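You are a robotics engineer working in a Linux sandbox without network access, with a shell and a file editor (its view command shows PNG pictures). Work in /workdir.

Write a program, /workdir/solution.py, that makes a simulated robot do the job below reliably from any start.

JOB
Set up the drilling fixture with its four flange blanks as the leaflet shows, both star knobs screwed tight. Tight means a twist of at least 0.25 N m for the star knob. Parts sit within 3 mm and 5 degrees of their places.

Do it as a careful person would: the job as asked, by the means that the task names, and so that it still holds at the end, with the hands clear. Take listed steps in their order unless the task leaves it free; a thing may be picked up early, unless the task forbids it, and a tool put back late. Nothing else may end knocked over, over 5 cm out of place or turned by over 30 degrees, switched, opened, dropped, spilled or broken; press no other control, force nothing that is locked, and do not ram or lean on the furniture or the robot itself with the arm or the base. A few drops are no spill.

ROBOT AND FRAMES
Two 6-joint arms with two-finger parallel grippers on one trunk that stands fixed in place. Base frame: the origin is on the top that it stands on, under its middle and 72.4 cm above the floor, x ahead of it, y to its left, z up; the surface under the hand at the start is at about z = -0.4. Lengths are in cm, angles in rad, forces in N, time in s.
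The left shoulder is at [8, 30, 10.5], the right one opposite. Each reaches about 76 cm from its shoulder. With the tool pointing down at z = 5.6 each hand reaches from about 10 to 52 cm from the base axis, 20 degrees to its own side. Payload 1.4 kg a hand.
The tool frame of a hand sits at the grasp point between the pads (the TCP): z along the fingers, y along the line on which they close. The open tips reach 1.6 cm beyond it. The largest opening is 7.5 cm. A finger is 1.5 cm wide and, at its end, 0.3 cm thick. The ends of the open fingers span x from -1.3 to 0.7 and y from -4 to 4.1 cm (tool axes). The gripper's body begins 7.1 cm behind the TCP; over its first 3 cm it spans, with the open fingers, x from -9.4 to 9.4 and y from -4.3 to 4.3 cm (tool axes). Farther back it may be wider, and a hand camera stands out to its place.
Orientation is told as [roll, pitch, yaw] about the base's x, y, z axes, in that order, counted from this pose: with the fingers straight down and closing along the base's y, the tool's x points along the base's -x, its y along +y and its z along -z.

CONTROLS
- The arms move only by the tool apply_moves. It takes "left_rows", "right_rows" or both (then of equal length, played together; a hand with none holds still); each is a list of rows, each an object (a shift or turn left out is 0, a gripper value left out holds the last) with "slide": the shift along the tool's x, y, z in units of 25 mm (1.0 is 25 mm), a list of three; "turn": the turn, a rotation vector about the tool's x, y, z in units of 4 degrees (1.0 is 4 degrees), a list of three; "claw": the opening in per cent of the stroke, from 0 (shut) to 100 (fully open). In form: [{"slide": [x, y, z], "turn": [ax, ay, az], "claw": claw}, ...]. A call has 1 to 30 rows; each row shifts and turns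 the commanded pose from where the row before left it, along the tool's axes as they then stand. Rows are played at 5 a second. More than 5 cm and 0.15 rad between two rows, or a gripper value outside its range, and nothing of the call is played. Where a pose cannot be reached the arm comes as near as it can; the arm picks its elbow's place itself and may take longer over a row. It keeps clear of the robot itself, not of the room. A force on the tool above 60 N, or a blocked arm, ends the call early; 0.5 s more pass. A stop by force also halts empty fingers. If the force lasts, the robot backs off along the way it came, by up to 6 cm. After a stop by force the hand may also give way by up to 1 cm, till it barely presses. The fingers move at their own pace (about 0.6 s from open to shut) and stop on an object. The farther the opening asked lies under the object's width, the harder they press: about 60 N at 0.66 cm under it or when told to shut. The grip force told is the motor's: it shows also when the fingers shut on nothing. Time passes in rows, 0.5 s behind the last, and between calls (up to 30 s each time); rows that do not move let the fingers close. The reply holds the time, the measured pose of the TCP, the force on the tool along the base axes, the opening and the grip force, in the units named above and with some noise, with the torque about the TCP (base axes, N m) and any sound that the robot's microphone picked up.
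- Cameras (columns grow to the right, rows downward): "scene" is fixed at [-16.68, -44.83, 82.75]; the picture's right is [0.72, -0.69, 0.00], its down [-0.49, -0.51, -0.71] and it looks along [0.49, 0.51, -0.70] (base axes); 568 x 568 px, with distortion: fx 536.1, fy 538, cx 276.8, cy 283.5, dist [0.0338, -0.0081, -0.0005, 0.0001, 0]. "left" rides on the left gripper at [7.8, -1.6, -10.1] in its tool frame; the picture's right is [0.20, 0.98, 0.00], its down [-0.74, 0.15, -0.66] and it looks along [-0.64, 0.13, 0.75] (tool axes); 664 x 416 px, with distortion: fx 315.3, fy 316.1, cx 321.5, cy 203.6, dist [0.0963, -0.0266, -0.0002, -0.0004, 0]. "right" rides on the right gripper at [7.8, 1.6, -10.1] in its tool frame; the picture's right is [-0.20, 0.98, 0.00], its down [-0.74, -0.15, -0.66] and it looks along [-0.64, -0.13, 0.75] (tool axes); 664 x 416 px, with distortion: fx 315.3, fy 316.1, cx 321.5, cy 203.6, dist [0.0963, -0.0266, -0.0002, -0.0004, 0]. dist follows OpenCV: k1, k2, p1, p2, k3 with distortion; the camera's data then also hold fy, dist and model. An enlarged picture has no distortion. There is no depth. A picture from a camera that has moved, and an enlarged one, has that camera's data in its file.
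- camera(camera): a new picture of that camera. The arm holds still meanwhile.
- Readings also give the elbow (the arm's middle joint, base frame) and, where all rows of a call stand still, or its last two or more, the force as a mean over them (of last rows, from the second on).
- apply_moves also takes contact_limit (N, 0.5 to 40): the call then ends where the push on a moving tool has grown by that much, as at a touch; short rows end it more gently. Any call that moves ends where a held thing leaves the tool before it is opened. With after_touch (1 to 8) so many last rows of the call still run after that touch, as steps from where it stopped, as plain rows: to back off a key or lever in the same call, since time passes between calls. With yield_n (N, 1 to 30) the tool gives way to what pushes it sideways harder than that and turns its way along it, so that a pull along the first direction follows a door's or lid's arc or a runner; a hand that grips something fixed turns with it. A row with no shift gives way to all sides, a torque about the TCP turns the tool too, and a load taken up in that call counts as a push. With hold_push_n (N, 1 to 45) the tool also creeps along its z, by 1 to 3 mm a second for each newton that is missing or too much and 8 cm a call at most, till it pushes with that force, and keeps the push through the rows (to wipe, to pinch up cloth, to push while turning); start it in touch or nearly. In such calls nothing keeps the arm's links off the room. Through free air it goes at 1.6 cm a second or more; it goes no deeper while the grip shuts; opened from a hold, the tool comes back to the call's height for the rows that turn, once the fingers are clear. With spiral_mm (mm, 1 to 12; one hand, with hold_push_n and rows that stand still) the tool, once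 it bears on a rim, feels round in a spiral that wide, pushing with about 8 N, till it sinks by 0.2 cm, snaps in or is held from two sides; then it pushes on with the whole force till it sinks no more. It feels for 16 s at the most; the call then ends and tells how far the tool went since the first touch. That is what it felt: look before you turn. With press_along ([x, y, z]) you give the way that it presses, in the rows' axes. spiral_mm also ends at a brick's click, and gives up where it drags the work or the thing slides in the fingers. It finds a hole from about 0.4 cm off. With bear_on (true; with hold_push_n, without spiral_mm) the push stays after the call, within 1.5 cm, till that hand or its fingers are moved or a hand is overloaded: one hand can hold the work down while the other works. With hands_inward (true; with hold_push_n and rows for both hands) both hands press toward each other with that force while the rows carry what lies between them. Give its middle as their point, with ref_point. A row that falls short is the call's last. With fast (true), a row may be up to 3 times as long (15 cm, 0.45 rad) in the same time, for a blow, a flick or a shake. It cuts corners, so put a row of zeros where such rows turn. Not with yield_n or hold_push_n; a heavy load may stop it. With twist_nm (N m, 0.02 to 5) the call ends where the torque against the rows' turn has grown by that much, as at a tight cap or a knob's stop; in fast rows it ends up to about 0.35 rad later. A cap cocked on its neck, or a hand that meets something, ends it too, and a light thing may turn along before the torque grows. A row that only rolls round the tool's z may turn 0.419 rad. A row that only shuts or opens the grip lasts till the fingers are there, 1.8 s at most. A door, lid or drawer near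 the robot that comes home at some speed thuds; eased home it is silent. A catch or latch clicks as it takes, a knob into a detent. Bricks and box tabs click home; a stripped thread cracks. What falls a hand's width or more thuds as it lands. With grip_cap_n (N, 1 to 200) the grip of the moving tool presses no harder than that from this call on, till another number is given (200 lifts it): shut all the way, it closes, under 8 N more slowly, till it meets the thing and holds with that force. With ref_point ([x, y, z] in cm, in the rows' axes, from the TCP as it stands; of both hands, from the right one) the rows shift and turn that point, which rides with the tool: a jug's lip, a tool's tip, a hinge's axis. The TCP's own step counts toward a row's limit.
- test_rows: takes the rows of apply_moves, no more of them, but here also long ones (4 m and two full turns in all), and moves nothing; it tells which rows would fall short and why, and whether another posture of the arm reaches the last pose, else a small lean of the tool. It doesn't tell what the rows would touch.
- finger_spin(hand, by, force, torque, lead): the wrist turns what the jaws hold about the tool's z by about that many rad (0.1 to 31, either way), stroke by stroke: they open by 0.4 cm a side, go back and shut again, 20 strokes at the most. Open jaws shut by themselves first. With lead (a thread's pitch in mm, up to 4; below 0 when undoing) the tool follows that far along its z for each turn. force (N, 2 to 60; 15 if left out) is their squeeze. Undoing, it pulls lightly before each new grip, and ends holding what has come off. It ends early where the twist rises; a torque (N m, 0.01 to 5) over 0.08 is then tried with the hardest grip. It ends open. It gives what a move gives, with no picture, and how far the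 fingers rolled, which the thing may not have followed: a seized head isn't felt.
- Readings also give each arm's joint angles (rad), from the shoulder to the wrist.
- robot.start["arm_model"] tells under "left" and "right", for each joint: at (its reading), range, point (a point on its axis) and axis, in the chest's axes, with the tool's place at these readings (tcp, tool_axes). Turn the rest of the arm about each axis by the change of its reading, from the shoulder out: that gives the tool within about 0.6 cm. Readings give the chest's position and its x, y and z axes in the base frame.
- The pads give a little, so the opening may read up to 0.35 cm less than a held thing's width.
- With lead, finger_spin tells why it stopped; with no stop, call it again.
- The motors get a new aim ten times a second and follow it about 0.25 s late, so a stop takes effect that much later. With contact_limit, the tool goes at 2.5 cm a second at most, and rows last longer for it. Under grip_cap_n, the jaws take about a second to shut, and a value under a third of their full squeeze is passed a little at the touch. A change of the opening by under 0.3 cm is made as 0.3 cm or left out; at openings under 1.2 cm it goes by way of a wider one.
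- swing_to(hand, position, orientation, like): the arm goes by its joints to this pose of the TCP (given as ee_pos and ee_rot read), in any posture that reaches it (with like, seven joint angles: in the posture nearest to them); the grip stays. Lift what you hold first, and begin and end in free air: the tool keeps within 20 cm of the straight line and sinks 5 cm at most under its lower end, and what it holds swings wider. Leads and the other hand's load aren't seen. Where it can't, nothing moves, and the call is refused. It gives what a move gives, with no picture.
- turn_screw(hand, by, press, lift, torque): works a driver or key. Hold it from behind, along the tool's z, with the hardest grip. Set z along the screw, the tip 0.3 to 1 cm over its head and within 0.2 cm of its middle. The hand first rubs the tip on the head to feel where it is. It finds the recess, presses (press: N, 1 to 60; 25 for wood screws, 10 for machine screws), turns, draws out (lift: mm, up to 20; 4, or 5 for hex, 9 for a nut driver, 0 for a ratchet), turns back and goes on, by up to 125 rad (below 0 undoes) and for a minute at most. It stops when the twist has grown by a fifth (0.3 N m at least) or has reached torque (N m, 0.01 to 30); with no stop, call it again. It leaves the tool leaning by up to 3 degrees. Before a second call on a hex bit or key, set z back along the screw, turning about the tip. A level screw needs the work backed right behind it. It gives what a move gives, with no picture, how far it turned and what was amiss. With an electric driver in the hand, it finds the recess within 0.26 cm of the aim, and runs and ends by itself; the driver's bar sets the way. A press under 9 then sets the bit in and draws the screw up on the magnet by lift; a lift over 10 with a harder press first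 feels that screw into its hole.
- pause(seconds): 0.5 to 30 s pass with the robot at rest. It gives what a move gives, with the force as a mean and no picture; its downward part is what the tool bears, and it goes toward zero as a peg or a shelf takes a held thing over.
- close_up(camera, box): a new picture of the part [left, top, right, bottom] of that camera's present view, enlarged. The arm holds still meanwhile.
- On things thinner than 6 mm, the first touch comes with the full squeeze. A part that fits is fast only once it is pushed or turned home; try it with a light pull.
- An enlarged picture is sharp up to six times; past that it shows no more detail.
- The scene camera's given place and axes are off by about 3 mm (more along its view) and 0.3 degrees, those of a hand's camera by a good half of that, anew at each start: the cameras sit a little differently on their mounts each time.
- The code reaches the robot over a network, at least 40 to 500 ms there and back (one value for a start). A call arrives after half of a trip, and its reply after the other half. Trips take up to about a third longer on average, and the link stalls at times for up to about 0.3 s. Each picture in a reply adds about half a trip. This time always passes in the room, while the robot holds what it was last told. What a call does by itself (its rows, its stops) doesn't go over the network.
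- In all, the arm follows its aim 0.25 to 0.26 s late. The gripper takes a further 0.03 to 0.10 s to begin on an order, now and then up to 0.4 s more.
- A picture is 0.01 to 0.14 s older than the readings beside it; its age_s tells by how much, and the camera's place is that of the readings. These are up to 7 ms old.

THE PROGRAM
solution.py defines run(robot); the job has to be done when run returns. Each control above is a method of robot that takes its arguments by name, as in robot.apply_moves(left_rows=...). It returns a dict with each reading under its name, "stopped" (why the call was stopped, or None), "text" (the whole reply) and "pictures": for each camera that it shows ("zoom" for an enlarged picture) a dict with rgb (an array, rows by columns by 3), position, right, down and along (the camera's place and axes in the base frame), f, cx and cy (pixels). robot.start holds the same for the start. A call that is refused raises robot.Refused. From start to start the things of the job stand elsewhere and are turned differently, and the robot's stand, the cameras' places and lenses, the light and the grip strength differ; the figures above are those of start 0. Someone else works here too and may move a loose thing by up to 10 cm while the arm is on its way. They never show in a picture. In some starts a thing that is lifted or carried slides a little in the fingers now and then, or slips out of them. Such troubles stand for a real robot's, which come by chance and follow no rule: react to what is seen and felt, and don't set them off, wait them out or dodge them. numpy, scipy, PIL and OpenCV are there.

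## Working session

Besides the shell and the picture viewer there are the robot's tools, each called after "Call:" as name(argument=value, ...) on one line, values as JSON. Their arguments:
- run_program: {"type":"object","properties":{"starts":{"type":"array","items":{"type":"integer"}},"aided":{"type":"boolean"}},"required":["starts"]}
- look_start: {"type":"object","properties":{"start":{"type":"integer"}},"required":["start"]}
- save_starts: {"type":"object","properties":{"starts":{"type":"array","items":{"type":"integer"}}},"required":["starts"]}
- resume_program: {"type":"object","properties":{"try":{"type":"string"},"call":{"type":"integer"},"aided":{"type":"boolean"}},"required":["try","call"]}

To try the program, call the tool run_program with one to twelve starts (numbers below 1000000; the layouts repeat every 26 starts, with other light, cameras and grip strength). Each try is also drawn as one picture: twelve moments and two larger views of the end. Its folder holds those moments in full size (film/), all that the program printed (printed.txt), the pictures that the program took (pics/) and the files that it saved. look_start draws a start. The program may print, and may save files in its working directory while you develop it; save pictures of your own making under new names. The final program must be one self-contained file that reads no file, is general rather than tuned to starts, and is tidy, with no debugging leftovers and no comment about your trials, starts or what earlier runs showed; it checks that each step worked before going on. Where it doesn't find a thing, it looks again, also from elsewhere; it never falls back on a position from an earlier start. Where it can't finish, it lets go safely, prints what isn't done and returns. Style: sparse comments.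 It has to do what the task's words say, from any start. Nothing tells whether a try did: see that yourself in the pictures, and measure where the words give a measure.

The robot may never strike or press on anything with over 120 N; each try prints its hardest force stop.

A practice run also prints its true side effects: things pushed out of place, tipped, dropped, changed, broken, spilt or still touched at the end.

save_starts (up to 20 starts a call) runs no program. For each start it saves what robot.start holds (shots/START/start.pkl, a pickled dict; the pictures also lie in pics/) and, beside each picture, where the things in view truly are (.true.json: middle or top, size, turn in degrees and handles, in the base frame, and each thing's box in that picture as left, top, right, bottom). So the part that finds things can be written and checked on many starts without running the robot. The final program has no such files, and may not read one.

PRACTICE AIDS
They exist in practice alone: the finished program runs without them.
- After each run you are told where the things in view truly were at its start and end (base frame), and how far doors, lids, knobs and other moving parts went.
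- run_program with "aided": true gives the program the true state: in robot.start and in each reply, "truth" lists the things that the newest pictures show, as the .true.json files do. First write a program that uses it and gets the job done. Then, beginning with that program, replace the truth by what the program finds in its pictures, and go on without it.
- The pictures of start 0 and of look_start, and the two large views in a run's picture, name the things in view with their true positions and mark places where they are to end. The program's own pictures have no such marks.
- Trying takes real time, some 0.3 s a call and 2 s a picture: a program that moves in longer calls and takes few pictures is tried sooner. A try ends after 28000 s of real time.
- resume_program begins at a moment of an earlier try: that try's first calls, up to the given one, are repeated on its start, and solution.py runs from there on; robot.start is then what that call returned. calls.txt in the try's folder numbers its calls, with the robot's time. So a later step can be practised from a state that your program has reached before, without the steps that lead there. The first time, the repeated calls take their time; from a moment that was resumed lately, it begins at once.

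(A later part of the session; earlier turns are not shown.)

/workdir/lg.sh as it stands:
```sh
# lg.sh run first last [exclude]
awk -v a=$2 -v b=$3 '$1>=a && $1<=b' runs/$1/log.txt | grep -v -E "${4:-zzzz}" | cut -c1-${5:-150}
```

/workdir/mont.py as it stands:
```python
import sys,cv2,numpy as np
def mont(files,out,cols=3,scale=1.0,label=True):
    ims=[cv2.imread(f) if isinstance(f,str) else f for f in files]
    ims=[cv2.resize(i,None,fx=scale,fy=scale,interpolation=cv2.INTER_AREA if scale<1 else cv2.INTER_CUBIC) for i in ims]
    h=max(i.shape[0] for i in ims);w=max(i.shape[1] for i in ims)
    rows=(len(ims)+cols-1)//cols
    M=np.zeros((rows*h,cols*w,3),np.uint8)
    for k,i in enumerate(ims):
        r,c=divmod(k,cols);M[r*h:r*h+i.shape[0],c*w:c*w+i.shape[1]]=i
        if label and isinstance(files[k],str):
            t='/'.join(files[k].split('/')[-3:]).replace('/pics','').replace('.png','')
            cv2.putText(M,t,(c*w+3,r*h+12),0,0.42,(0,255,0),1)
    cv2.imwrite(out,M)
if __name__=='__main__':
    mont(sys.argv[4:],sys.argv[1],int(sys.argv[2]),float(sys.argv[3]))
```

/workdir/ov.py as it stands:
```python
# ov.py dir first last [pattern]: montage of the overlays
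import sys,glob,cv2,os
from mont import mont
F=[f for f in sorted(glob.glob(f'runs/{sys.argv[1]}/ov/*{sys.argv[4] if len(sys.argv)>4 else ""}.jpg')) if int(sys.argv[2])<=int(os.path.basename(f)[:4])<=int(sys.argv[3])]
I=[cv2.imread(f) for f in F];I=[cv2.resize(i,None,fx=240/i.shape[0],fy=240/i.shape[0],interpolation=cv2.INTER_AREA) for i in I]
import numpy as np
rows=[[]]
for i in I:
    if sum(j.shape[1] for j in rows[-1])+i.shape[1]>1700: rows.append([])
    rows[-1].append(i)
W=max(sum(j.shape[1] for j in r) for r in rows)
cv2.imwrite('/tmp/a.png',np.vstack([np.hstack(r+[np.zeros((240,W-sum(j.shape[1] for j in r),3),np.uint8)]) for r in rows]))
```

Call:
run_program(starts=[169,175,179,195])

```text
start 169: the program ran to its end; ended at 1755 s after 916 calls; force stops 0; side effects: none; picture: runs/041_start169/film.png
truly, at the start (base frame, cm): locating pin middle [34.9, 34.4, 1.5], turned -1.0 degrees; flange blank middle [6.5, -11.0, 0.8], turned 153.0 degrees; locating pin middle [40.7, 31.1, 1.5], turned 65.0 degrees; flange blank middle [0.6, 12.1, 0.8], turned 35.0 degrees; locating pin middle [32.3, 23.9, 1.5], turned 166.0 degrees; flange blank middle [18.9, 16.9, 0.8], turned 132.0 degrees; locating pin middle [39.1, -9.5, 1.5], turned -24.0 degrees; flange blank middle [13.5, 8.5, 0.8], turned -8.0 degrees; tooling ball middle [71.0, 21.3, 0.8], turned -113.0 degrees; brass setting puck middle [60.8, 35.0, 2.2], turned -95.0 degrees; lift spring middle [48.4, 5.4, 1.3], turned 76.0 degrees; bridge clamp middle [16.5, -18.8, 0.8], turned -133.0 degrees; thick washer middle [43.1, 44.3, 0.1], turned -155.0 degrees; lift spring middle [47.8, 38.9, 1.3], turned -159.0 degrees; bridge clamp middle [23.5, -7.9, 0.7], turned -24.0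 degrees; thick washer middle [41.5, 23.9, 0.1], turned 26.0 degrees
truly, at the end (base frame, cm): locating pin middle [40.7, 10.8, 2.3], turned -47.0 degrees; flange blank middle [34.1, 16.8, 4.0], turned -145.0 degrees; locating pin middle [34.1, 16.8, 2.3], turned -33.0 degrees; flange blank middle [31.3, 0.4, 4.0], turned 21.0 degrees; locating pin middle [31.3, 0.4, 2.3], turned -165.0 degrees; flange blank middle [24.7, 6.5, 4.0], turned 143.0 degrees; flange blank middle [40.7, 10.8, 4.0], turned 38.0 degrees; tooling ball middle [29.4, 11.6, 3.1], turned 30.0 degrees; brass setting puck middle [36.0, 5.6, 2.4], turned -125.0 degrees; lift spring middle [28.0, 3.4, 3.5], turned 47.0 degrees; bridge clamp middle [37.5, 13.8, 5.4], turned -43.0 degrees; thick washer middle [37.4, 13.7, 6.8], turned 149.0 degrees; lift spring middle [37.4, 13.9, 3.5], turned 160.0 degrees; bridge clamp middle [27.9, 3.4, 5.4], turned -43.0 degrees; thick washer middle [27.9, 3.4, 6.8], turned 42.0 degrees; star knob middle [37.4, 13.8, 8.4], turned 69.0 degrees
A star knob is tight at 0.72 N m.
A star knob is tight at 0.56 N m.
real 1849 calls 916 troubles 7 leant 0 blocked 0

start 175: the program ran to its end; ended at 1513 s after 805 calls; force stops 0; side effects: none; picture: runs/041_start175/film.png
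truly, at the start (base frame, cm): locating pin middle [50.2, 2.6, 1.9], turned -93.0 degrees; flange blank middle [36.7, -9.5, 1.1], turned -143.0 degrees; locating pin middle [65.8, 42.1, 1.9], turned 60.0 degrees; flange blank middle [12.5, -7.6, 1.1], turned 124.0 degrees; locating pin middle [51.1, 44.1, 1.9], turned 30.0 degrees; flange blank middle [3.1, -13.7, 1.1], turned 34.0 degrees; locating pin middle [55.8, 13.7, 1.9], turned -158.0 degrees; flange blank middle [12.8, 8.8, 1.1], turned -103.0 degrees; tooling ball middle [54.2, 6.5, 2.6], turned -80.0 degrees; brass setting puck middle [60.9, 19.4, 2.0], turned -105.0 degrees; lift spring middle [37.6, 30.1, 1.6], turned -58.0 degrees; bridge clamp middle [23.4, -18.6, 1.6], turned -121.0 degrees; thick washer middle [31.5, 30.7, 0.4], turned -5.0 degrees; bridge clamp middle [28.6, -21.7, 1.6], turned -121.0 degrees; thick washer middle [49.0, 16.0, 0.4], turned 77.0 degrees; star knob middle [33.3, 49.7, 1.2], turned -117.0 degrees
truly, at the end (base frame, cm): flange blank middle [26.7, 6.0, 4.3], turned -128.0 degrees; locating pin middle [35.0, 17.3, 2.7], turned 16.0 degrees; flange blank middle [33.8, 0.7, 4.3], turned -176.0 degrees; locating pin middle [42.2, 11.9, 2.7], turned -2.0 degrees; flange blank middle [35.0, 17.3, 4.3], turned 123.0 degrees; locating pin middle [26.7, 6.1, 2.7], turned -173.0 degrees; flange blank middle [42.2, 11.9, 4.3], turned -44.0 degrees; tooling ball middle [30.9, 11.7, 3.4], turned -95.0 degrees; brass setting puck middle [38.1, 6.3, 2.8], turned -35.0 degrees; lift spring middle [30.3, 3.3, 3.8], turned -127.0 degrees; bridge clamp middle [30.3, 3.4, 5.7], turned -37.0 degrees; thick washer middle [30.2, 3.4, 7.1], turned -53.0 degrees; lift spring middle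 [38.6, 14.6, 3.8], turned -126.0 degrees; bridge clamp middle [38.7, 14.5, 5.7], turned -37.0 degrees; thick washer middle [38.7, 14.5, 7.1], turned -13.0 degrees; star knob middle [38.7, 14.6, 8.7], turned 152.0 degrees
A star knob is tight at 0.56 N m.
A star knob is tight at 0.50 N m.
real 1622 calls 805 troubles 2 leant 0 blocked 0

start 179: the program ran to its end; ended at 1583 s after 862 calls; force stops 0; side effects: none; picture: runs/041_start179/film.png
truly, at the start (base frame, cm): locating pin middle [26.0, 19.6, 0.9], turned 3.0 degrees; flange blank middle [19.9, -34.8, 0.1], turned -136.0 degrees; locating pin middle [6.3, 14.0, 0.9], turned -85.0 degrees; flange blank middle [16.2, -58.0, 0.1], turned -76.0 degrees; locating pin middle [47.8, -7.5, 0.9], turned -116.0 degrees; flange blank middle [62.7, -41.4, 0.1], turned 63.0 degrees; locating pin middle [27.1, -3.7, 0.6], turned -106.0 degrees; flange blank middle [22.7, -26.2, 0.1], turned -170.0 degrees; tooling ball middle [27.6, -1.1, 1.6], turned 152.0 degrees; brass setting puck middle [50.1, 21.0, 1.0], turned -6.0 degrees; lift spring middle [26.6, 5.9, 0.6], turned -26.0 degrees; bridge clamp middle [51.2, -31.3, 0.0], turned -59.0 degrees; thick washer middle [24.6, -14.8, -0.6], turned -171.0 degrees; lift spring middle [12.1, 11.7, 0.6], turned -38.0 degrees; bridge clamp middle [42.4, -60.4, 0.0], turned -154.0 degrees; thick washer middle [21.1, -6.2, -0.6], turned 12.0 degrees
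truly, at the end (base frame, cm): locating pin middle [32.1, -28.2, 1.7], turned -71.0 degrees; flange blank middle [41.1, -27.3, 3.3], turned -17.0 degrees; locating pin middle [39.5, -13.4, 1.7], turned -101.0 degrees; flange blank middle [30.6, -14.3, 3.3], turned 1.0 degrees; locating pin middle [41.0, -27.3, 1.7], turned -162.0 degrees; flange blank middle [32.2, -28.2, 3.3], turned 93.0 degrees; locating pin middle [30.6, -14.3, 1.7], turned 5.0 degrees; flange blank middle [39.5, -13.4, 3.3], turned -95.0 degrees; tooling ball middle [31.3, -21.3, 2.4], turned 111.0 degrees; brass setting puck middle [40.3, -20.3, 1.8], turned -72.0 degrees; lift spring middle [35.1, -13.8, 2.8], turned -54.0 degrees; bridge clamp middle [35.1, -13.9, 4.8], turned 6.0 degrees; thick washer middle [36.7, -27.8, 6.1], turned -158.0 degrees; lift spring middle [36.5, -27.8, 2.8], turned -54.0 degrees; bridge clamp middle [36.7, -27.8, 4.8], turned -174.0 degrees; thick washer middle [35.1, -13.9, 6.1], turned -49.0 degrees
A star knob is tight at 0.61 N m.
A star knob is tight at 0.53 N m.
real 1707 calls 862 troubles 3 leant 0 blocked 0

start 195: the program ran to its end; ended at 1826 s after 913 calls; force stops 0; side effects: none; picture: runs/041_start195/film.png
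truly, at the start (base frame, cm): locating pin middle [34.9, 34.4, 1.5], turned -1.0 degrees; flange blank middle [6.5, -11.0, 0.8], turned 153.0 degrees; locating pin middle [40.7, 31.1, 1.5], turned 65.0 degrees; flange blank middle [0.6, 12.1, 0.8], turned 35.0 degrees; locating pin middle [32.3, 23.9, 1.5], turned 166.0 degrees; flange blank middle [18.9, 16.9, 0.8], turned 132.0 degrees; locating pin middle [39.1, -9.5, 1.5], turned -24.0 degrees; flange blank middle [13.5, 8.5, 0.8], turned -8.0 degrees; tooling ball middle [69.5, 21.9, 0.8], turned -114.0 degrees; brass setting puck middle [60.8, 35.0, 2.2], turned -95.0 degrees; lift spring middle [48.4, 5.4, 1.3], turned 76.0 degrees; bridge clamp middle [16.4, -18.7, 0.8], turned -133.0 degrees; thick washer middle [43.1, 44.3, 0.1], turned -155.0 degrees; lift spring middle [47.8, 38.9, 1.3], turned -159.0 degrees; bridge clamp middle [23.5, -7.9, 0.7], turned -24.0 degrees; thick washer middle [41.5, 23.9, 0.1], turned 26.0 degrees
truly, at the end (base frame, cm): locating pin middle [34.1, 16.8, 2.3], turned -61.0 degrees; flange blank middle [31.3, 0.4, 4.0], turned -106.0 degrees; locating pin middle [40.7, 10.7, 2.3], turned 48.0 degrees; flange blank middle [24.7, 6.5, 4.0], turned -9.0 degrees; flange blank middle [34.1, 16.8, 4.0], turned 133.0 degrees; flange blank middle [40.7, 10.7, 4.0], turned 37.0 degrees; tooling ball middle [29.4, 11.6, 3.1], turned -115.0 degrees; brass setting puck middle [36.0, 5.5, 2.4], turned -123.0 degrees; lift spring middle [37.5, 13.8, 3.5], turned 67.0 degrees; bridge clamp middle [27.9, 3.4, 5.4], turned -43.0 degrees; thick washer middle [37.4, 13.9, 6.8], turned 96.0 degrees; lift spring middle [27.9, 3.5, 3.5], turned 141.0 degrees; bridge clamp middle [37.5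, 13.7, 5.4], turned -42.0 degrees; thick washer middle [28.0, 3.4, 6.8], turned 42.0 degrees; star knob middle [37.4, 13.8, 8.4], turned 71.0 degrees; star knob middle [28.0, 3.4, 8.4], turned -122.0 degrees
A star knob is tight at 0.57 N m.
A star knob is tight at 0.53 N m.
real 1972 calls 913 troubles 3 leant 0 blocked 0
```

```bash
cd /workdir; for s in 169 175 179 195; do echo == $s; grep -n "PRINT Trying" runs/041_start$s/log.txt | cut -c1-120; done; grep -n "ball" runs/041_start169/log.txt | cut -c1-170 | head -60
```

```text
== 169
65:78 203s PRINT Trying again: the left hand was held up (stopped in row 7 (left hand): the held thing left the tool; th
153:202 389s PRINT Trying again: the left hand does not get there
165:212 410s PRINT Trying again: the ball is not where it was
191:245 477s PRINT Trying again: the fingers missed the ball
196:248 483s PRINT Trying again: the ball is not where it was
201:258 511s PRINT Trying again: the left hand does not get there
317:445 819s PRINT Trying again: the left arm fell short (stopped in row 5 (left hand): the held thing left the tool; th
== 175
143:198 376s PRINT Trying again: the puck is not where it was
152:209 397s PRINT Trying again: the left arm fell short (stopped in row 4 (left hand): the held thing left the tool; th
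== 179
91:110 252s PRINT Trying again: the right hand does not get there
163:215 413s PRINT Trying again: the ball is not where it was
243:334 632s PRINT Trying again: the spring does not go home
== 195
159:228 476s PRINT Trying again: the left arm fell short (stopped in row 7 (left hand): the held thing left the tool; th
178:259 559s PRINT Trying again: the left hand was held up (stopped in row 6 (left hand): the held thing left the tool; 
402:601 1139s PRINT Trying again: the left arm fell short (stopped in row 7 (left hand): the held thing left the tool; t
145:191 354s PICK ball left 71.2 21.5 0.9; lean 128 w 2.2 price 99.9 -> 20.1 -8.6 -0.6;
148:195 373s   spot ball 0.49 1.00 moved 0.07 -0.18 0.72; tilt 94 low 0.71
149:195 373s PICK ball left 71.2 21.3 1.5; lean 135 w 2.2 price 51.1 -> -10.1 -14.7 -0.6;
151:197 381s   spot ball 0.77 1.00 moved -0.06 -0.08 -0.29; tilt 89 low 0.40
152:199 384s   spot ball 0.50 0.85 moved 0.38 0.14 -0.34; tilt 95 low 0.08
154:202 389s PICK ball left 71.6 21.4 0.9; lean 135 w 2.2 price 75.0 -> -6.1 -15.8 -0.6;
156:204 395s   spot ball 0.43 1.01 moved -1.52 0.28 1.07; tilt 60 low 0.53
157:204 395s PICK ball left 70. 21.7 2. ; lean -15 w 2.2 price 5.5 -> -0. -4.5 1.2;
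159:206 398s   spot ball 0.76 1.00 moved 1.3 -0.14 -0.87; tilt 90 low 0.27
160:206 398s PICK ball left 71.3 21.5 1.1; lean 135 w 2.2 price 93.1 -> -9.9 -16.4 -0.6;
162:208 404s   spot ball 0.76 1.00 moved -0.24 -0.32 0.4 ; tilt 89 low 0.67
163:211 407s   note 58. 26. 4.; ['ball']
164:211 407s   spot ball 0.16 0.98 moved -0.11 -0.07 -0.05; tilt 96 low 0.64
165:212 410s PRINT Trying again: the ball is not where it was
166:214 410s   note -38. -23. 73.; ['ball']
167:215 410s   note -38. -23. 73.; ['ball']
168:216 410s   note -38. -23. 73.; ['ball']
169:217 410s   note -38. -23. 73.; ['ball']
170:218 410s   note -38. -23. 73.; ['ball']
171:219 410s   note -38. -23. 73.; ['ball']
172:220 410s   note -38. -23. 73.; ['ball']
173:221 410s   note -38. -23. 73.; ['ball']
175:223 427s   note 15. 18. 16.; ['ball']
177:225 433s   note 50. 15. 16.; ['ball']
179:227 439s   note 47. 26. 18.; ['ball']
182:230 446s   note 16. -30. 23.; ['ball']
186:233 455s PICK ball left 71.5 21.6 0.9; lean 135 w 2.2 price 140.7 -> -6.1 -19.5 -0.6;
188:235 463s   spot ball 0.74 0.97 moved -0.21 -0.09 0.26; tilt 90 low 0.29
189:237 465s   spot ball 0.74 0.83 moved -0.12 -0.05 0.16; tilt 89 low 0.43
191:245 477s PRINT Trying again: the fingers missed the ball
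192:245 477s PICK ball left 71.1 21.5 1.3; lean 135 w 2.2 price 88.5 -> -5.3 -18.7 -0.6;
195:248 483s   spot ball 0.07 1.00 moved 0.16 0.15 -0.09; tilt 88 low 0.32
196:248 483s PRINT Trying again: the ball is not where it was
197:248 483s PICK ball left 69.2 18.7 1. ; lean 90 w 2.2 price 67.7 -> -4.5 -16.1 -0.6;
199:250 500s   spot ball 0.66 1.00 moved -0.08 -0.01 -0.06; tilt 96 low 0.06
200:252 502s   spot ball 0.61 0.84 moved -0.03 -0.16 0.21; tilt 96 low 0.27
202:258 511s PICK ball left 69. 18.5 1.1; lean -90 w 2.2 price 65.6 -> -8.7 -16. -0.6;
204:261 532s   spot ball 0.75 1.00 moved 0.16 0.53 -0.18; tilt 96 low 0.09
205:263 534s   spot ball 0.72 0.99 moved -0.15 -0.05 0.35; tilt 96 low 0.44
210:278 558s   spot ball 0.65 1.00 moved 0.46 -0.18 -0.2 ; tilt 96 low 0.04
211:278 558s PICK ball left 27.2 25.8 0.9; lean 60 w 2.2 price 28.6 -> 20.5 -7.2 0.9;
213:280 576s   spot ball 0.73 1.00 moved -0.02 0.05 0.05; tilt 96 low 0.09
214:282 578s   spot ball 0.67 1.00 moved -0. 0.03 0.03; tilt 96 low 0.12
219:293 602s   spot ball 0.57 0.43 moved 0.1 0.02 -0.12; tilt 1 low 0.32
220:293 602s PICK ball left 13.8 -1.7 2.7; lean 7 w 2.2 price 1.6 -> -0. -4.5 1.2;
222:295 608s   spot ball 0.74 1.00 moved 0.06 0.16 -0.27; tilt 1 low 0.05
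223:297 610s   spot ball 0.70 1.00 moved -0.01 0.02 -0.01; tilt 1 low 0.05
235:316 632s   SEATED ball -0.1 -0.1 -0.4 -0. 0.4 0. ; F [3.1, -1.5, 0.5]
237:320 635s   DONE ball 0.67 0.91 0.4 -0.2 0.1 -0.3 -0.2 0. ;
```

```bash
cd /workdir && ./lg.sh 041_start169 190 280 2>&1 | cut -c1-190 | grep -v "note" | head -70; python ov.py 041_start169 190 280 2>&1 | tail -2
```

```text
190 354s     plate 0.90 206 corr 1. -0.5 0.2;
191 354s   DONE pin 0.70 1.00 -0.1 0.2 -0. -0. 0.2 0. ;
191 354s PICK ball left 71.2 21.5 0.9; lean 128 w 2.2 price 99.9 -> 20.1 -8.6 -0.6;
193 368s   travel right lag -2. 28. -32. 4. 8. 11.;
194 373s   travel left lag -3. 48. -66. 12. 14. -8.;
195 373s   spot ball 0.49 1.00 moved 0.07 -0.18 0.72; tilt 94 low 0.71
195 373s PICK ball left 71.2 21.3 1.5; lean 135 w 2.2 price 51.1 -> -10.1 -14.7 -0.6;
196 381s   travel left lag -2. -41. 6. -18. 17. -9.;
197 381s   spot ball 0.77 1.00 moved -0.06 -0.08 -0.29; tilt 89 low 0.40
199 384s   spot ball 0.50 0.85 moved 0.38 0.14 -0.34; tilt 95 low 0.08
202 389s PRINT Trying again: the left hand does not get there
202 389s PICK ball left 71.6 21.4 0.9; lean 135 w 2.2 price 75.0 -> -6.1 -15.8 -0.6;
203 395s   travel left lag 1. -30. 3. 22. -10. 13.;
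204 395s   spot ball 0.43 1.01 moved -1.52 0.28 1.07; tilt 60 low 0.53
204 395s PICK ball left 70. 21.7 2. ; lean -15 w 2.2 price 5.5 -> -0. -4.5 1.2;
205 398s   travel left lag 6. -37. 21. -24. -14. 8.;
206 398s   spot ball 0.76 1.00 moved 1.3 -0.14 -0.87; tilt 90 low 0.27
206 398s PICK ball left 71.3 21.5 1.1; lean 135 w 2.2 price 93.1 -> -9.9 -16.4 -0.6;
207 404s   travel left lag -0. 27. -18. -11. -16. -11.;
208 404s   spot ball 0.76 1.00 moved -0.24 -0.32 0.4 ; tilt 89 low 0.67
211 407s   spot ball 0.16 0.98 moved -0.11 -0.07 -0.05; tilt 96 low 0.64
212 410s PRINT Trying again: the ball is not where it was
222 427s   travel left lag 6. -18. 15. 14. 18. -4.;
224 433s   travel left lag 1. 30. -33. 18. -14. 10.;
226 439s   travel left lag 3. -25. 16. -19. -5. 16.;
228 443s   travel left lag -1. -1. -18. 14. -13. -10.;
229 446s   travel right lag 13. 2. 4. 9. 11. -19.;
231 451s   travel right lag -3. 21. -22. -11. -13. 16.;
232 455s   travel left lag -13. -19. 19. -25. -14. -6.;
233 455s PICK ball left 71.5 21.6 0.9; lean 135 w 2.2 price 140.7 -> -6.1 -19.5 -0.6;
234 463s   travel left lag 4. 13. -6. -28. 12. -7.;
235 463s   spot ball 0.74 0.97 moved -0.21 -0.09 0.26; tilt 90 low 0.29
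237 465s   spot ball 0.74 0.83 moved -0.12 -0.05 0.16; tilt 89 low 0.43
242 473s   settle -3.6 -0.3 -1.3 -0.6 0.6 0.4;
245 477s PRINT Trying again: the fingers missed the ball
245 477s PICK ball left 71.1 21.5 1.3; lean 135 w 2.2 price 88.5 -> -5.3 -18.7 -0.6;
246 483s   travel left lag -7. 34. -20. 17. 11. 12.;
248 483s   spot ball 0.07 1.00 moved 0.16 0.15 -0.09; tilt 88 low 0.32
248 483s PRINT Trying again: the ball is not where it was
248 483s PICK ball left 69.2 18.7 1. ; lean 90 w 2.2 price 67.7 -> -4.5 -16.1 -0.6;
249 500s   travel left lag -4. 31. -15. 6. 3. -10.;
250 500s   spot ball 0.66 1.00 moved -0.08 -0.01 -0.06; tilt 96 low 0.06
252 502s   spot ball 0.61 0.84 moved -0.03 -0.16 0.21; tilt 96 low 0.27
258 511s PRINT Trying again: the left hand does not get there
258 511s PICK ball left 69. 18.5 1.1; lean -90 w 2.2 price 65.6 -> -8.7 -16. -0.6;
260 532s   travel left lag 4. 35. -31. -11. -17. 11.;
261 532s   spot ball 0.75 1.00 moved 0.16 0.53 -0.18; tilt 96 low 0.09
263 534s   spot ball 0.72 0.99 moved -0.15 -0.05 0.35; tilt 96 low 0.44
268 541s   settle 0.5 -1. -4.3 -0.3 -0.6 0.1;
271 544s   held 0.75 0.79 change 1.8 0.9 -3. 0. -0.4 0.1; vs plan 1. 0.9 1.8; open 2.4
272 551s   travel left lag 2. 15. 11. -16. -14. -8.;
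273 551s   held 0.62 0.79 change -0. -0. 0. 0. -0.1 0. ; vs plan 1. 0.8 1.8; open 2.4
278 558s   spot ball 0.65 1.00 moved 0.46 -0.18 -0.2 ; tilt 96 low 0.04
278 558s PICK ball left 27.2 25.8 0.9; lean 60 w 2.2 price 28.6 -> 20.5 -7.2 0.9;
279 576s   travel left lag 9. 14. -3. 6. -4. 5.;
280 576s   spot ball 0.73 1.00 moved -0.02 0.05 0.05; tilt 96 low 0.09
```

```bash
cd /workdir && cat ov.py; ls /tmp/*.png /tmp/*.jpg 2>/dev/null | head
```

```text
# ov.py dir first last [pattern]: montage of the overlays
import sys,glob,cv2,os
from mont import mont
F=[f for f in sorted(glob.glob(f'runs/{sys.argv[1]}/ov/*{sys.argv[4] if len(sys.argv)>4 else ""}.jpg')) if int(sys.argv[2])<=int(os.path.basename(f)[:4])<=int(sys.argv[3])]
I=[cv2.imread(f) for f in F];I=[cv2.resize(i,None,fx=240/i.shape[0],fy=240/i.shape[0],interpolation=cv2.INTER_AREA) for i in I]
import numpy as np
rows=[[]]
for i in I:
    if sum(j.shape[1] for j in rows[-1])+i.shape[1]>1700: rows.append([])
    rows[-1].append(i)
W=max(sum(j.shape[1] for j in r) for r in rows)
cv2.imwrite('/tmp/a.png',np.vstack([np.hstack(r+[np.zeros((240,W-sum(j.shape[1] for j in r),3),np.uint8)]) for r in rows]))
/tmp/a.png
/tmp/b.png
/tmp/c.png
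/tmp/u_027_start12_ball.png
/tmp/u_027_start12_clamp.png
/tmp/u_027_start12_flange.png
/tmp/u_027_start12_knob.png
/tmp/u_027_start12_pin.png
/tmp/u_027_start12_puck.png
/tmp/u_027_start12_spring.png
```

View /tmp/a.png

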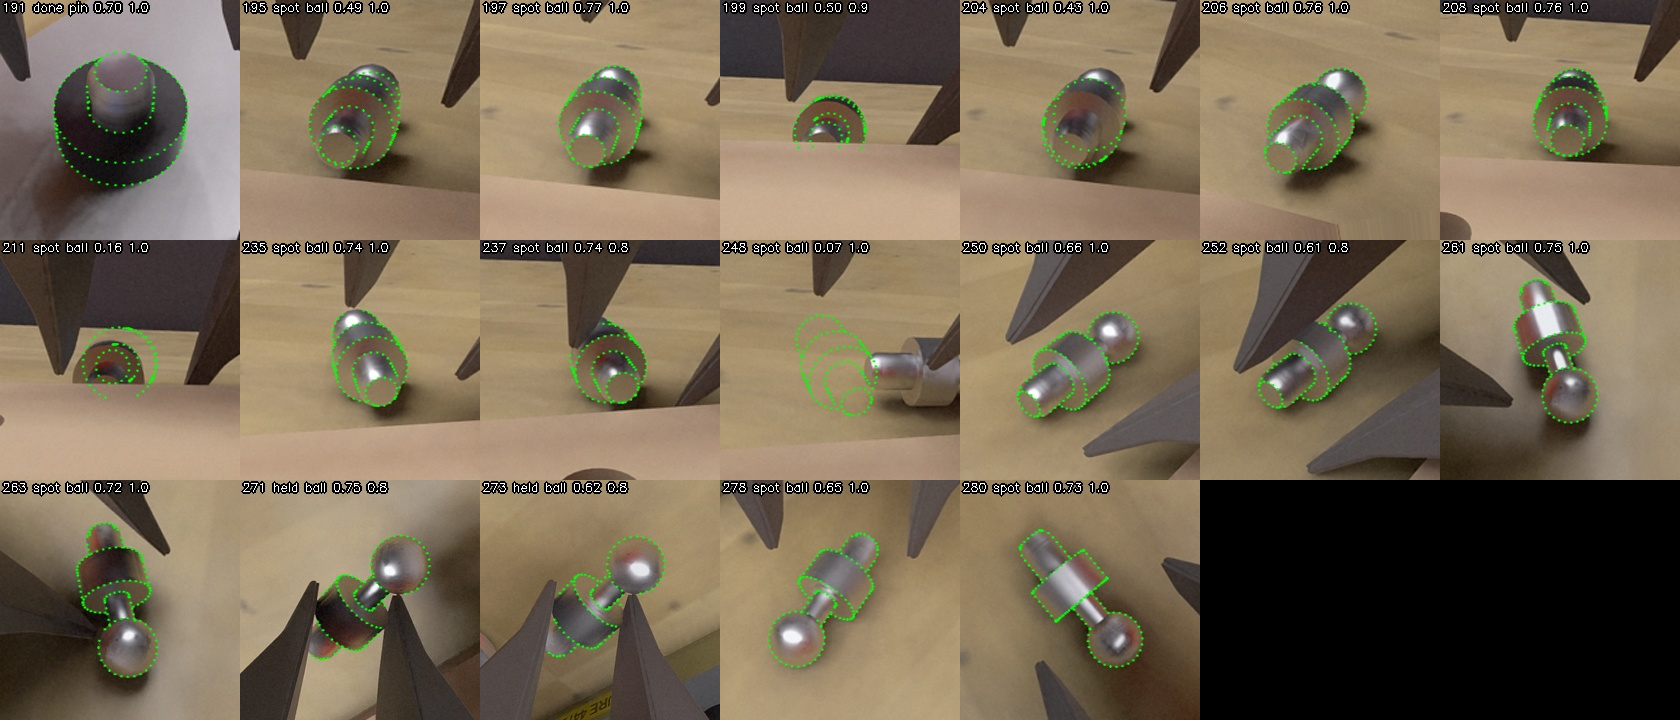

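```bash
cd /workdir && cat src/70_spot.py && grep -n "def near" -A8 src/50_room.py && cat dev.py | tail -40
```

```text
# ---------------------------------------------------------------- finding the parts

RESTING_TILTS = {'pin': (0, 25, 51, 90, 128, 180), 'ball': (0, 55, 96), 'puck': (0, 55, 90, 180), 'spring': (0, 50, 90),
                 'flange': (0, 25, 90, 132, 180), 'washer': (0, 30, 90), 'knob': (0, 48, 90, 180),
                 'clamp': (0, 39, 90, 180)}
ON_END, DIRECTIONS = 89, 12


def tilted(kind, tilt):
    return about(1 if (kind, tilt) == ('clamp', ON_END) else 0, tilt * DEG)


def coarse_scale(kind):
    return 5 if kind == 'clamp' else 9


@functools.lru_cache(None)
def templates(kind, any_tilt, elevation, distance):
    """A part's edges in all its resting poses, seen from the south: column, row and direction of each point."""
    solid, turns, cells, sizes = SOLIDS[kind], [], [], []
    R = about(0, -PI / 2 - elevation * DEG)
    camera = frame(-distance * R[:, 2], R)
    view = View(np.zeros((201, 201, 1), np.uint8), coarse_scale(kind) * distance, (100, 100), camera)
    for tilt in [*RESTING_TILTS[kind], *(20, 40, 65, ON_END, 115, 140, 160) * any_tilt]:
        headings = range(0, 360, {'clamp': 6, 'ball': 8, 'pin': 10}.get(kind, 15))
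        if tilt in (0, 180):
            headings = {'clamp': range(0, 180, 6), 'knob': range(0, 45, 9)}.get(kind, [0])
        for heading in headings:
            turn = about(2, heading * DEG) @ tilted(kind, tilt)
            _, uv, across = outline(view, solid, frame(-turn @ solid.middle, turn))
            direction = np.round(np.arctan2(across[:, 1], across[:, 0]) / PI * DIRECTIONS) % DIRECTIONS
            turns.append(turn)
            cells.append(np.c_[np.round(uv - 100), direction][np.linspace(0, len(uv) - 1, 64).astype(int)])
            sizes.append(len(uv) * solid.spacing)
    return np.array(turns), np.array(cells, np.int32), np.array(sizes)


def edge_layers(crop):
    """At half the crop's size: how clearly an edge of each direction passes each pixel."""
    strength = norm(crop.slopes(), axis=2)
    clear = strength / (1 + 0.5 * strength + 0.5 * cv2.dilate(strength, np.ones((3, 3), np.uint8)))
    a = 2 * PI * np.arange(DIRECTIONS) / DIRECTIONS
    layers = np.maximum(crop.slopes() @ np.float32([np.cos(a), np.sin(a)]) / (strength[..., None] + 1e-6), 0) ** 2
    layers = cv2.dilate(layers * clear[..., None], np.ones((3, 3), np.uint8))
    layers = cv2.GaussianBlur(layers, (0, 0), 1.3)[::2, ::2]
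    return layers - 0.5 * cv2.GaussianBlur(layers, (0, 0), 4)


def guesses(room, crop, layers, kind, reach):
    """The resting poses of a part that match the middle of the crop best, with their merits."""
    scale = coarse_scale(kind)
    sight, distance = crop.pose[:3, 2], crop.f / scale / 2
    elevation = 7 * round(np.arcsin(-sight[2]) / DEG / 7)
    turns, cells, sizes = templates(kind, kind == room.long_lost, elevation, 18 if distance < 30 else 70)
    way = np.arange(-int(reach * scale), int(reach * scale) + 1)
    spots = np.array([(u, v) for u in way for v in way[u % 2::2]]) + crop.centre.astype(int) // 2
    stride = np.array([DIRECTIONS, DIRECTIONS * layers.shape[1], 1], np.int32)
    scores = np.array([layers.take((spots @ stride[:2])[:, None] + c @ stride, mode='clip').mean(1) for c in cells])
    merits = (scores.max(1) - 0.12 + 0.04 * (turns[:, 2, 2] > 0.99)) * sizes ** 0.5
    bearing = about(2, np.arctan2(crop.pose[1, 0], crop.pose[0, 0]))
    found = []
    for k in np.argsort(-merits)[:16]:
        R = bearing @ turns[k]
        if scores[k].max() > 0.2 and all(angle_between(R[:, 2], pose[:3, 2]) > 0.4 for _, _, pose in found):
            middle = crop.pose[:3, 3] + distance * crop.rays(2 * spots[scores[k].argmax()])
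            found.append((merits[k], kind, frame(middle - R @ SOLIDS[kind].middle, R)))
    return found[:6 if kind == 'pin' else 3]


def grounded(room, solid, pose, eye):
    """The poses along the line of sight in which the solid rests on the table, a board or the fixture."""
    middle = apply(pose, solid.middle)
    ray = (middle - eye) / (middle - eye)[2]
    lowest = apply(pose, solid.hull)[:, 2].min()
    tops = [thing.blocks()[0] for thing in room.furniture if thing.kind in ('plate', 'board')]

    def depth(top, level):
        return top.distance(np.r_[(middle + ray * (level - lowest))[:2], top.pose[2, 3]])

    levels = [top.pose[2, 3] + top.half[2] for top in tops]
    levels = [level for top, level in zip(tops, levels) if depth(top, level) < -0.2]
    if not levels or all(depth(top, room.level) > 0 for top in tops):
        levels.append(room.level)
    for level in room.plate[2, 3] + np.array([1, 2, 3.2, 4.5, 6]):
        if room.gap_to_fitted(apply(pose, solid.hull) + ray * (level - lowest) - 0.5 * EZ) < 0.4:
            levels.append(level)
    return [shifted(pose, ray * (level - lowest)) for level in levels]


def swayed(solid, pose, x):
    """The pose shifted, and turned about the solid's middle, along the base's axes."""
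    R = rot(x[3:6]) @ pose[:3, :3]
    return frame(apply(pose, solid.middle) + x[:3] - R @ solid.middle, R)


def colours(view, thing):
    """Lower quartile, median and upper quartile of the thing's tones; lightness counts from its surroundings."""
    middle = apply(inverse(view.pose), thing.centre())
    way = np.linspace(-1.4, 1.4, 27) * thing.solid.reach
    uv = view.pixels(middle + np.array(list(itertools.product(way, way, [0]))))
    uv = uv[view.shows(uv)]
    back = inverse(thing.pose)
    behind = view.pose[:3, 3] + view.rays(uv) * (middle[2] + 2 * thing.solid.reach)
    own = thing.solid.hides(apply(back, behind), apply(back, view.pose[:3, 3]))
    if own.all() or not own.any():
        return np.zeros((3, 3))
    tones = sample(view.tones(1.0), uv)
    return np.percentile(tones[own] - [np.percentile(tones[~own, 0], 70), 0, 0], [20, 50, 80], axis=0).T


def looks_like(view, thing):
    light, red, yellow = colours(view, thing)
    grey = -0.25 < yellow[0] < 0.27 and -0.17 < red[0] < 0.24
    return {'pin': grey and light[0] < -0.12, 'puck': yellow[2] > 0.5 and 0.1 < red[2] < 0.7,
            'spring': yellow[0] > 0.6 and red[1] < 0.6, 'knob': red[0] > 0.27 and red[1] > 0.75 * yellow[1],
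            'clamp': yellow[1] < -0.14 and red[0] < -0.05, 'washer': grey and light[1] > -0.75,
            'ball': grey and light[1] > -1, 'flange': grey and light[1] > -0.9}[thing.kind]


def refit(view, thing, covers, sigma=(0.5, 0.5, 0.3, 0.12, 0.12, 0.2), span=0.3, last_width=None):
    """Fits a part's pose to the picture; 'score' is the share of its edges that are there."""
    solid, pose = thing.solid, thing.pose
    scale = view.f / norm(thing.centre() - view.pose[:3, 3])
    fit = fit_edges(lambda x: staged(view, view.pose, [Thing(thing.kind, swayed(solid, pose, x))], covers),
                    sigma, span * scale, last_width=last_width or max(0.9, 0.045 * scale))
    found = Thing(thing.kind, swayed(solid, pose, fit.x))
    found.score, found.eye = fit.weakest, view.pose[:3, 3]
    found.shown = fit.count / max(len(solid.edges(apply(inverse(found.pose), view.pose[:3, 3]))[0]), 1)
    evidence = fit.weakest - 0.25 + 0.05 * (found.pose[2, 2] > 0.95)
    facing = abs(found.pose[:3, 2] @ unit(found.eye - found.centre()))
    if facing < 0.3 and thing.kind == 'washer' or facing > 0.93 and thing.kind == 'ball':
        evidence *= 0.4
    found.merit = evidence * (fit.count * solid.spacing) ** 0.5
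    found.quality = evidence * min(found.shown, 1) ** 2
    return found


def right_way_up(view, thing, covers):
    """Tells apart the two ways up of a pin by its edges, and of a clamp by its dark pegs on the blue bar."""
    both = [thing, refit(view, thing.flipped(), covers)]
    if thing.kind == 'clamp':
        away, facing = sorted(both, key=lambda t: t.pose[:3, 2] @ (t.centre() - t.eye))
        points = apply(facing.pose, [[(x * side, 0, 0.6) for x in (4.5, 2.5)] for side in (1, -1)])
        uv = view.project(points)
        uv = uv[view.shows(uv).all(1) & (unit(points[:, 0] - thing.eye) @ facing.pose[:3, 2] > 0.2)]
        peg, bar = sample(view.tones(1.0), uv)[..., 2].mean(0) if len(uv) else (0, 0)
        if bar < -0.11:
            return facing if peg > 0.4 * bar else away
        if abs(thing.pose[2, 1]) < 0.8:
            return thing
    return max(both, key=lambda t: t.merit)


def identify(room, view, point, kinds, reach=1.7):
    """The part that the picture shows near the point, if any."""
    crop = view.facing(point, reach + 3.3, 18)
    layers = edge_layers(crop)
    found = [(*guess, crop) for kind in kinds if kind != 'clamp' for guess in guesses(room, crop, layers, kind, reach)]
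    if 'clamp' in kinds and (len(kinds) == 1 or np.percentile(crop.tones(1.0)[60:-60, 60:-60, 2], 15) < -0.12):
        crop = view.facing(point, 13, 10)
        found += [(*guess, crop) for guess in guesses(room, crop, edge_layers(crop), 'clamp', 6.5)]
    found = [guess for guess in found if guess[0] > 1.7 or looks_like(guess[3], Thing(*guess[1:3]))]
    found.sort(key=lambda guess: -guess[0])
    scale = np.clip(view.f / norm(point - view.pose[:3, 3]), 12, 24)
    best = None
    for merit, kind, guess, _ in found[:8]:
        if merit < 0.55 * found[0][0]:
            break
        for pose in grounded(room, SOLIDS[kind], guess, view.pose[:3, 3]):
            near = view.facing(Thing(kind, pose).centre(), 1.4 * SOLIDS[kind].reach, scale)
            thing = refit(near, Thing(kind, pose), room.near(Thing(kind, pose)))
            if ((best is None or thing.merit > best.merit) and room.has_room_for(thing) and
                    (thing.score > 0.68 or looks_like(near, thing))):
                best = thing
    if best:
        best.quality *= min(1, view.f / norm(point - view.pose[:3, 3]) / 12)
    return best


def notable_points(room, view):
    """Places on the table where edges of many directions meet."""
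    scale = view.f / norm(view.on_level(np.array(view.free.shape[::-1]) * [0.5, 0.4], room.level) - view.pose[:3, 3])
    field = view.edge_field(0.7)
    found = np.zeros((0, 3))
    for blur in (0.9 * max(scale, 6), 0.55 * max(scale, 6)):
        variety = cv2.GaussianBlur(norm(field, axis=2), (0, 0), blur)
        variety -= norm(cv2.GaussianBlur(field, (0, 0), blur), axis=2)
        variety -= np.median(variety[view.free > 0]) if view.free.any() else 0
        peaks = np.argwhere((variety == cv2.dilate(variety, np.ones((5, 5)))) & (variety > 0.8 / max(blur, 9)))
        for peak in peaks[np.argsort(-variety[tuple(peaks.T)])]:
            point = view.on_level(peak[::-1], room.level + 1.5)
            if (norm(found - point, axis=1) > 1.8).all():
                found = np.vstack([found, point])
    sharp = view.f / norm(found - view.pose[:3, 3], axis=1) > 5
    return found[sharp & room.is_open(found)]


def in_line(view, thing, point, margin):
    """Whether the point lies before or behind the thing."""
    hull = cv2.convexHull(np.float32(view.project(apply(thing.pose, thing.solid.hull))))
    inward = cv2.pointPolygonTest(hull, tuple(view.project(point)), True)
    return inward > -margin * view.f / norm(point - view.pose[:3, 3])


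def unexplained(room, view):
    """A copy of the view without the edges of the fixture and its fitted parts."""
    things = fixture(room.plate) + room.fitted
    scale = view.f / norm(room.plate[:3, 3] + 2 * EZ - view.pose[:3, 3])
    fit = fit_edges(lambda x: staged(view, nudged(view.pose, x), things), [0.2] * 3 + [0.008] * 3, 0.25 * scale,
                    last_width=max(0.07 * scale, 1))
    view = View(view.rgb, view.f, view.centre, view.pose, view.free.copy())
    back = view.pose @ inverse(nudged(view.pose, fit.x))
    for _, _, solid, pose, others in staged(view, view.pose, [Thing(t.kind, back @ t.pose, t.solid) for t in things]):
        _, uv, across = outline(view, solid, pose, others)
        for middle, along in zip(uv, across[:, ::-1] * [1, -1] * solid.spacing * scale / 2):
            ends = np.int32(np.round([middle - along, middle + along]))
            cv2.polylines(view.free, [ends], False, 0, int(0.22 * scale) + 1)
    return view


def fixture_points(room, view, kind):
    """Places all over the fixture at which a part may have come to rest."""
    counts = (4, 2) if kind == 'clamp' else (8, 5)
    spots = list(itertools.product(*(((np.arange(n) + 0.5) / n - 0.5) * side for n, side in zip(counts, PLATE_SIZE))))
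    points = []
    for pile in apply(room.plate, [[(x, y, z) for z in (6, 4.3, 2.8, 0.8)] for x, y in spots + STUDS]):
        points += [point + 0.7 * EZ for point in pile[:-1] if room.gap_to_fitted(point) < 1][:1] + [pile[-1]]
    points = np.array(points)
    inside = (abs(view.project(points) / view.free.shape[::-1] - 0.5) < 0.5).all(1)
    return points[inside & (apply(inverse(view.pose), points)[:, 2] > 8)]


def search(room, view, points, kinds, known, least):
    """The parts that the picture shows near the points, besides the known ones."""
    found, kept = [], []
    for point in points:
        if not any(in_line(view, thing, point, 0.6) for thing in known):
            thing = identify(room, view, point, kinds)
            if thing and thing.score > least and thing.shown > 0.3:
                found.append(thing)
    for thing in sorted(found, key=lambda t: -t.merit):
        if not any(in_line(view, other, thing.centre(), 0.1) for other in [*known, *kept]):
            kept.append(thing)
    return kept
44:    def near(self, thing, loose=False):
45-        """The things that may hide some of this one."""
46-        return [other for other in self.furniture + self.fitted + self.loose * loose if other.kind != 'leaflet' and
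47-                other is not thing and norm(other.centre() - thing.centre()) < other.solid.reach + 9]
48-
49-    def is_open(self, points):
50-        """Which points lie where a part may be: within reach, off the robot and not behind the leaflet."""
51-        reach = np.hypot(points[:, 0] - 6, abs(points[:, 1]) - 30)
52-        good = (reach < 74) & (reach > 4.5) & (norm(points[:, :2], axis=1) > 5.5)
    def close_up(s,camera,box):
        v=rawview(s.start['pictures'][camera]);l,t,r,b=map(int,box)
        return {'pictures':{'zoom':dict(rgb=v.rgb[t:b,l:r],f=v.f,cx=v.centre[0]-l,cy=v.centre[1]-t)}}
def loadview(f):
    p=json.load(open(f[:-3]+'json'));p['rgb']=cv2.imread(f)[...,::-1].copy();return mkview(p)
KIND={'locating pin':'pin','flange blank':'flange','tooling ball':'ball','brass setting puck':'puck','lift spring':'spring','bridge clamp':'clamp','thick washer':'washer','star knob':'knob'}
def logview(e): return View(cv2.imdecode(e['png'],1),e['f'],e['c'],e['pose'],cv2.imdecode(e['free'],0))
def loadrun(d):
    log=pickle.load(open(d+'/log.pkl','rb'));I=log[0];room=Room();room.plate=I['plate'];room.level=room.plate[2,3]-PLATE_HEIGHT
    room.furniture=fixture(room.plate)+[Thing('leaflet',I['furn'][3],LEAFLET)]+[Thing('board',p,b[0]) for p,b in zip(I['furn'][4:],BOARDS)]
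    return room,I,log[1:]
RUNS=[0,1,3,8,13,14,15,17,19,24]
exec(open('/workdir/exp/state.py').read())
def offline(f):
    S=pickle.load(open(f,'rb'))
    if S.get('start') is None: S['start']=pickle.load(open(os.path.dirname(f)+'/survey.pkl','rb'))['start']
    return load_state(SimpleNamespace(),S)
def pic(run,n):
    calls=[int(l.split()[0]) for l in open(f'/workdir/runs/{run}/calls.txt') if 'close_up' in l]
    fs=sorted(glob.glob(f'/workdir/runs/{run}/pics/*_zoom.png'),key=lambda f:int(os.path.basename(f).split('_')[0]))
    return fs[calls.index(n)] if n in calls and calls.index(n)<len(fs) else None
def at(run,n):
    """state at close_up call n: rig, survey, arm that moved last, its view"""
    ks=sorted(int(os.path.basename(f)[1:-4]) for f in glob.glob(f'/workdir/runs/{run}/s[0-9]*.pkl'));k=max([x for x in ks if x<n] or ks[:1])
    S=pickle.load(open(f'/workdir/runs/{run}/s{k}.pkl','rb'));S['start']=pickle.load(open(f'/workdir/runs/{run}/survey.pkl','rb'))['start'];rig,s=load_state(SimpleNamespace(),S)
    for m in pickle.load(open(f'/workdir/runs/{run}/moves.pkl','rb')):
        if m['n']<n: a=rig.arms[m['arm']=='right'];a.heading=np.clip(a.heading+(m['q1']-m['q0'])/.006,-1,1);a.q=m['q1'];a.opening=m.get('open',4.5);a.bias=0*a.bias
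    f=pic(run,n)
    if not f: return rig,s,a,None
    v=loadview(f);v.pose=a.pose()@a.calibration.mount
    return rig,s,a,a.masked(v)
def startrig(d):
    """Rig on a start picture; d = shots/N or runs/X"""
    if os.path.exists(d+'/start.pkl'): S=pickle.load(open(d+'/start.pkl','rb'))
    else:
        S=pickle.load(open('/workdir/shots/0/start.pkl','rb'));p=json.load(open(d+'/pics/000_scene.json'));p['rgb']=cv2.imread(d+'/pics/000_scene.png')[...,::-1].copy();S['pictures']['scene']=p
    def close_up(camera,box):
        v=rawview(S['pictures'][camera]);l,t,rr,b=map(int,box);k=v.rgb.shape[1]/(rr-l)
        return {'pictures':{'zoom':dict(rgb=cv2.resize(v.rgb[t:b,l:rr],None,fx=k,fy=k,interpolation=cv2.INTER_CUBIC),f=v.f*k,cx=(v.centre[0]-l+.5)*k-.5,cy=(v.centre[1]-t+.5)*k-.5)}}
    return Rig(SimpleNamespace(start=S,close_up=close_up,Refused=Still.Refused))
```

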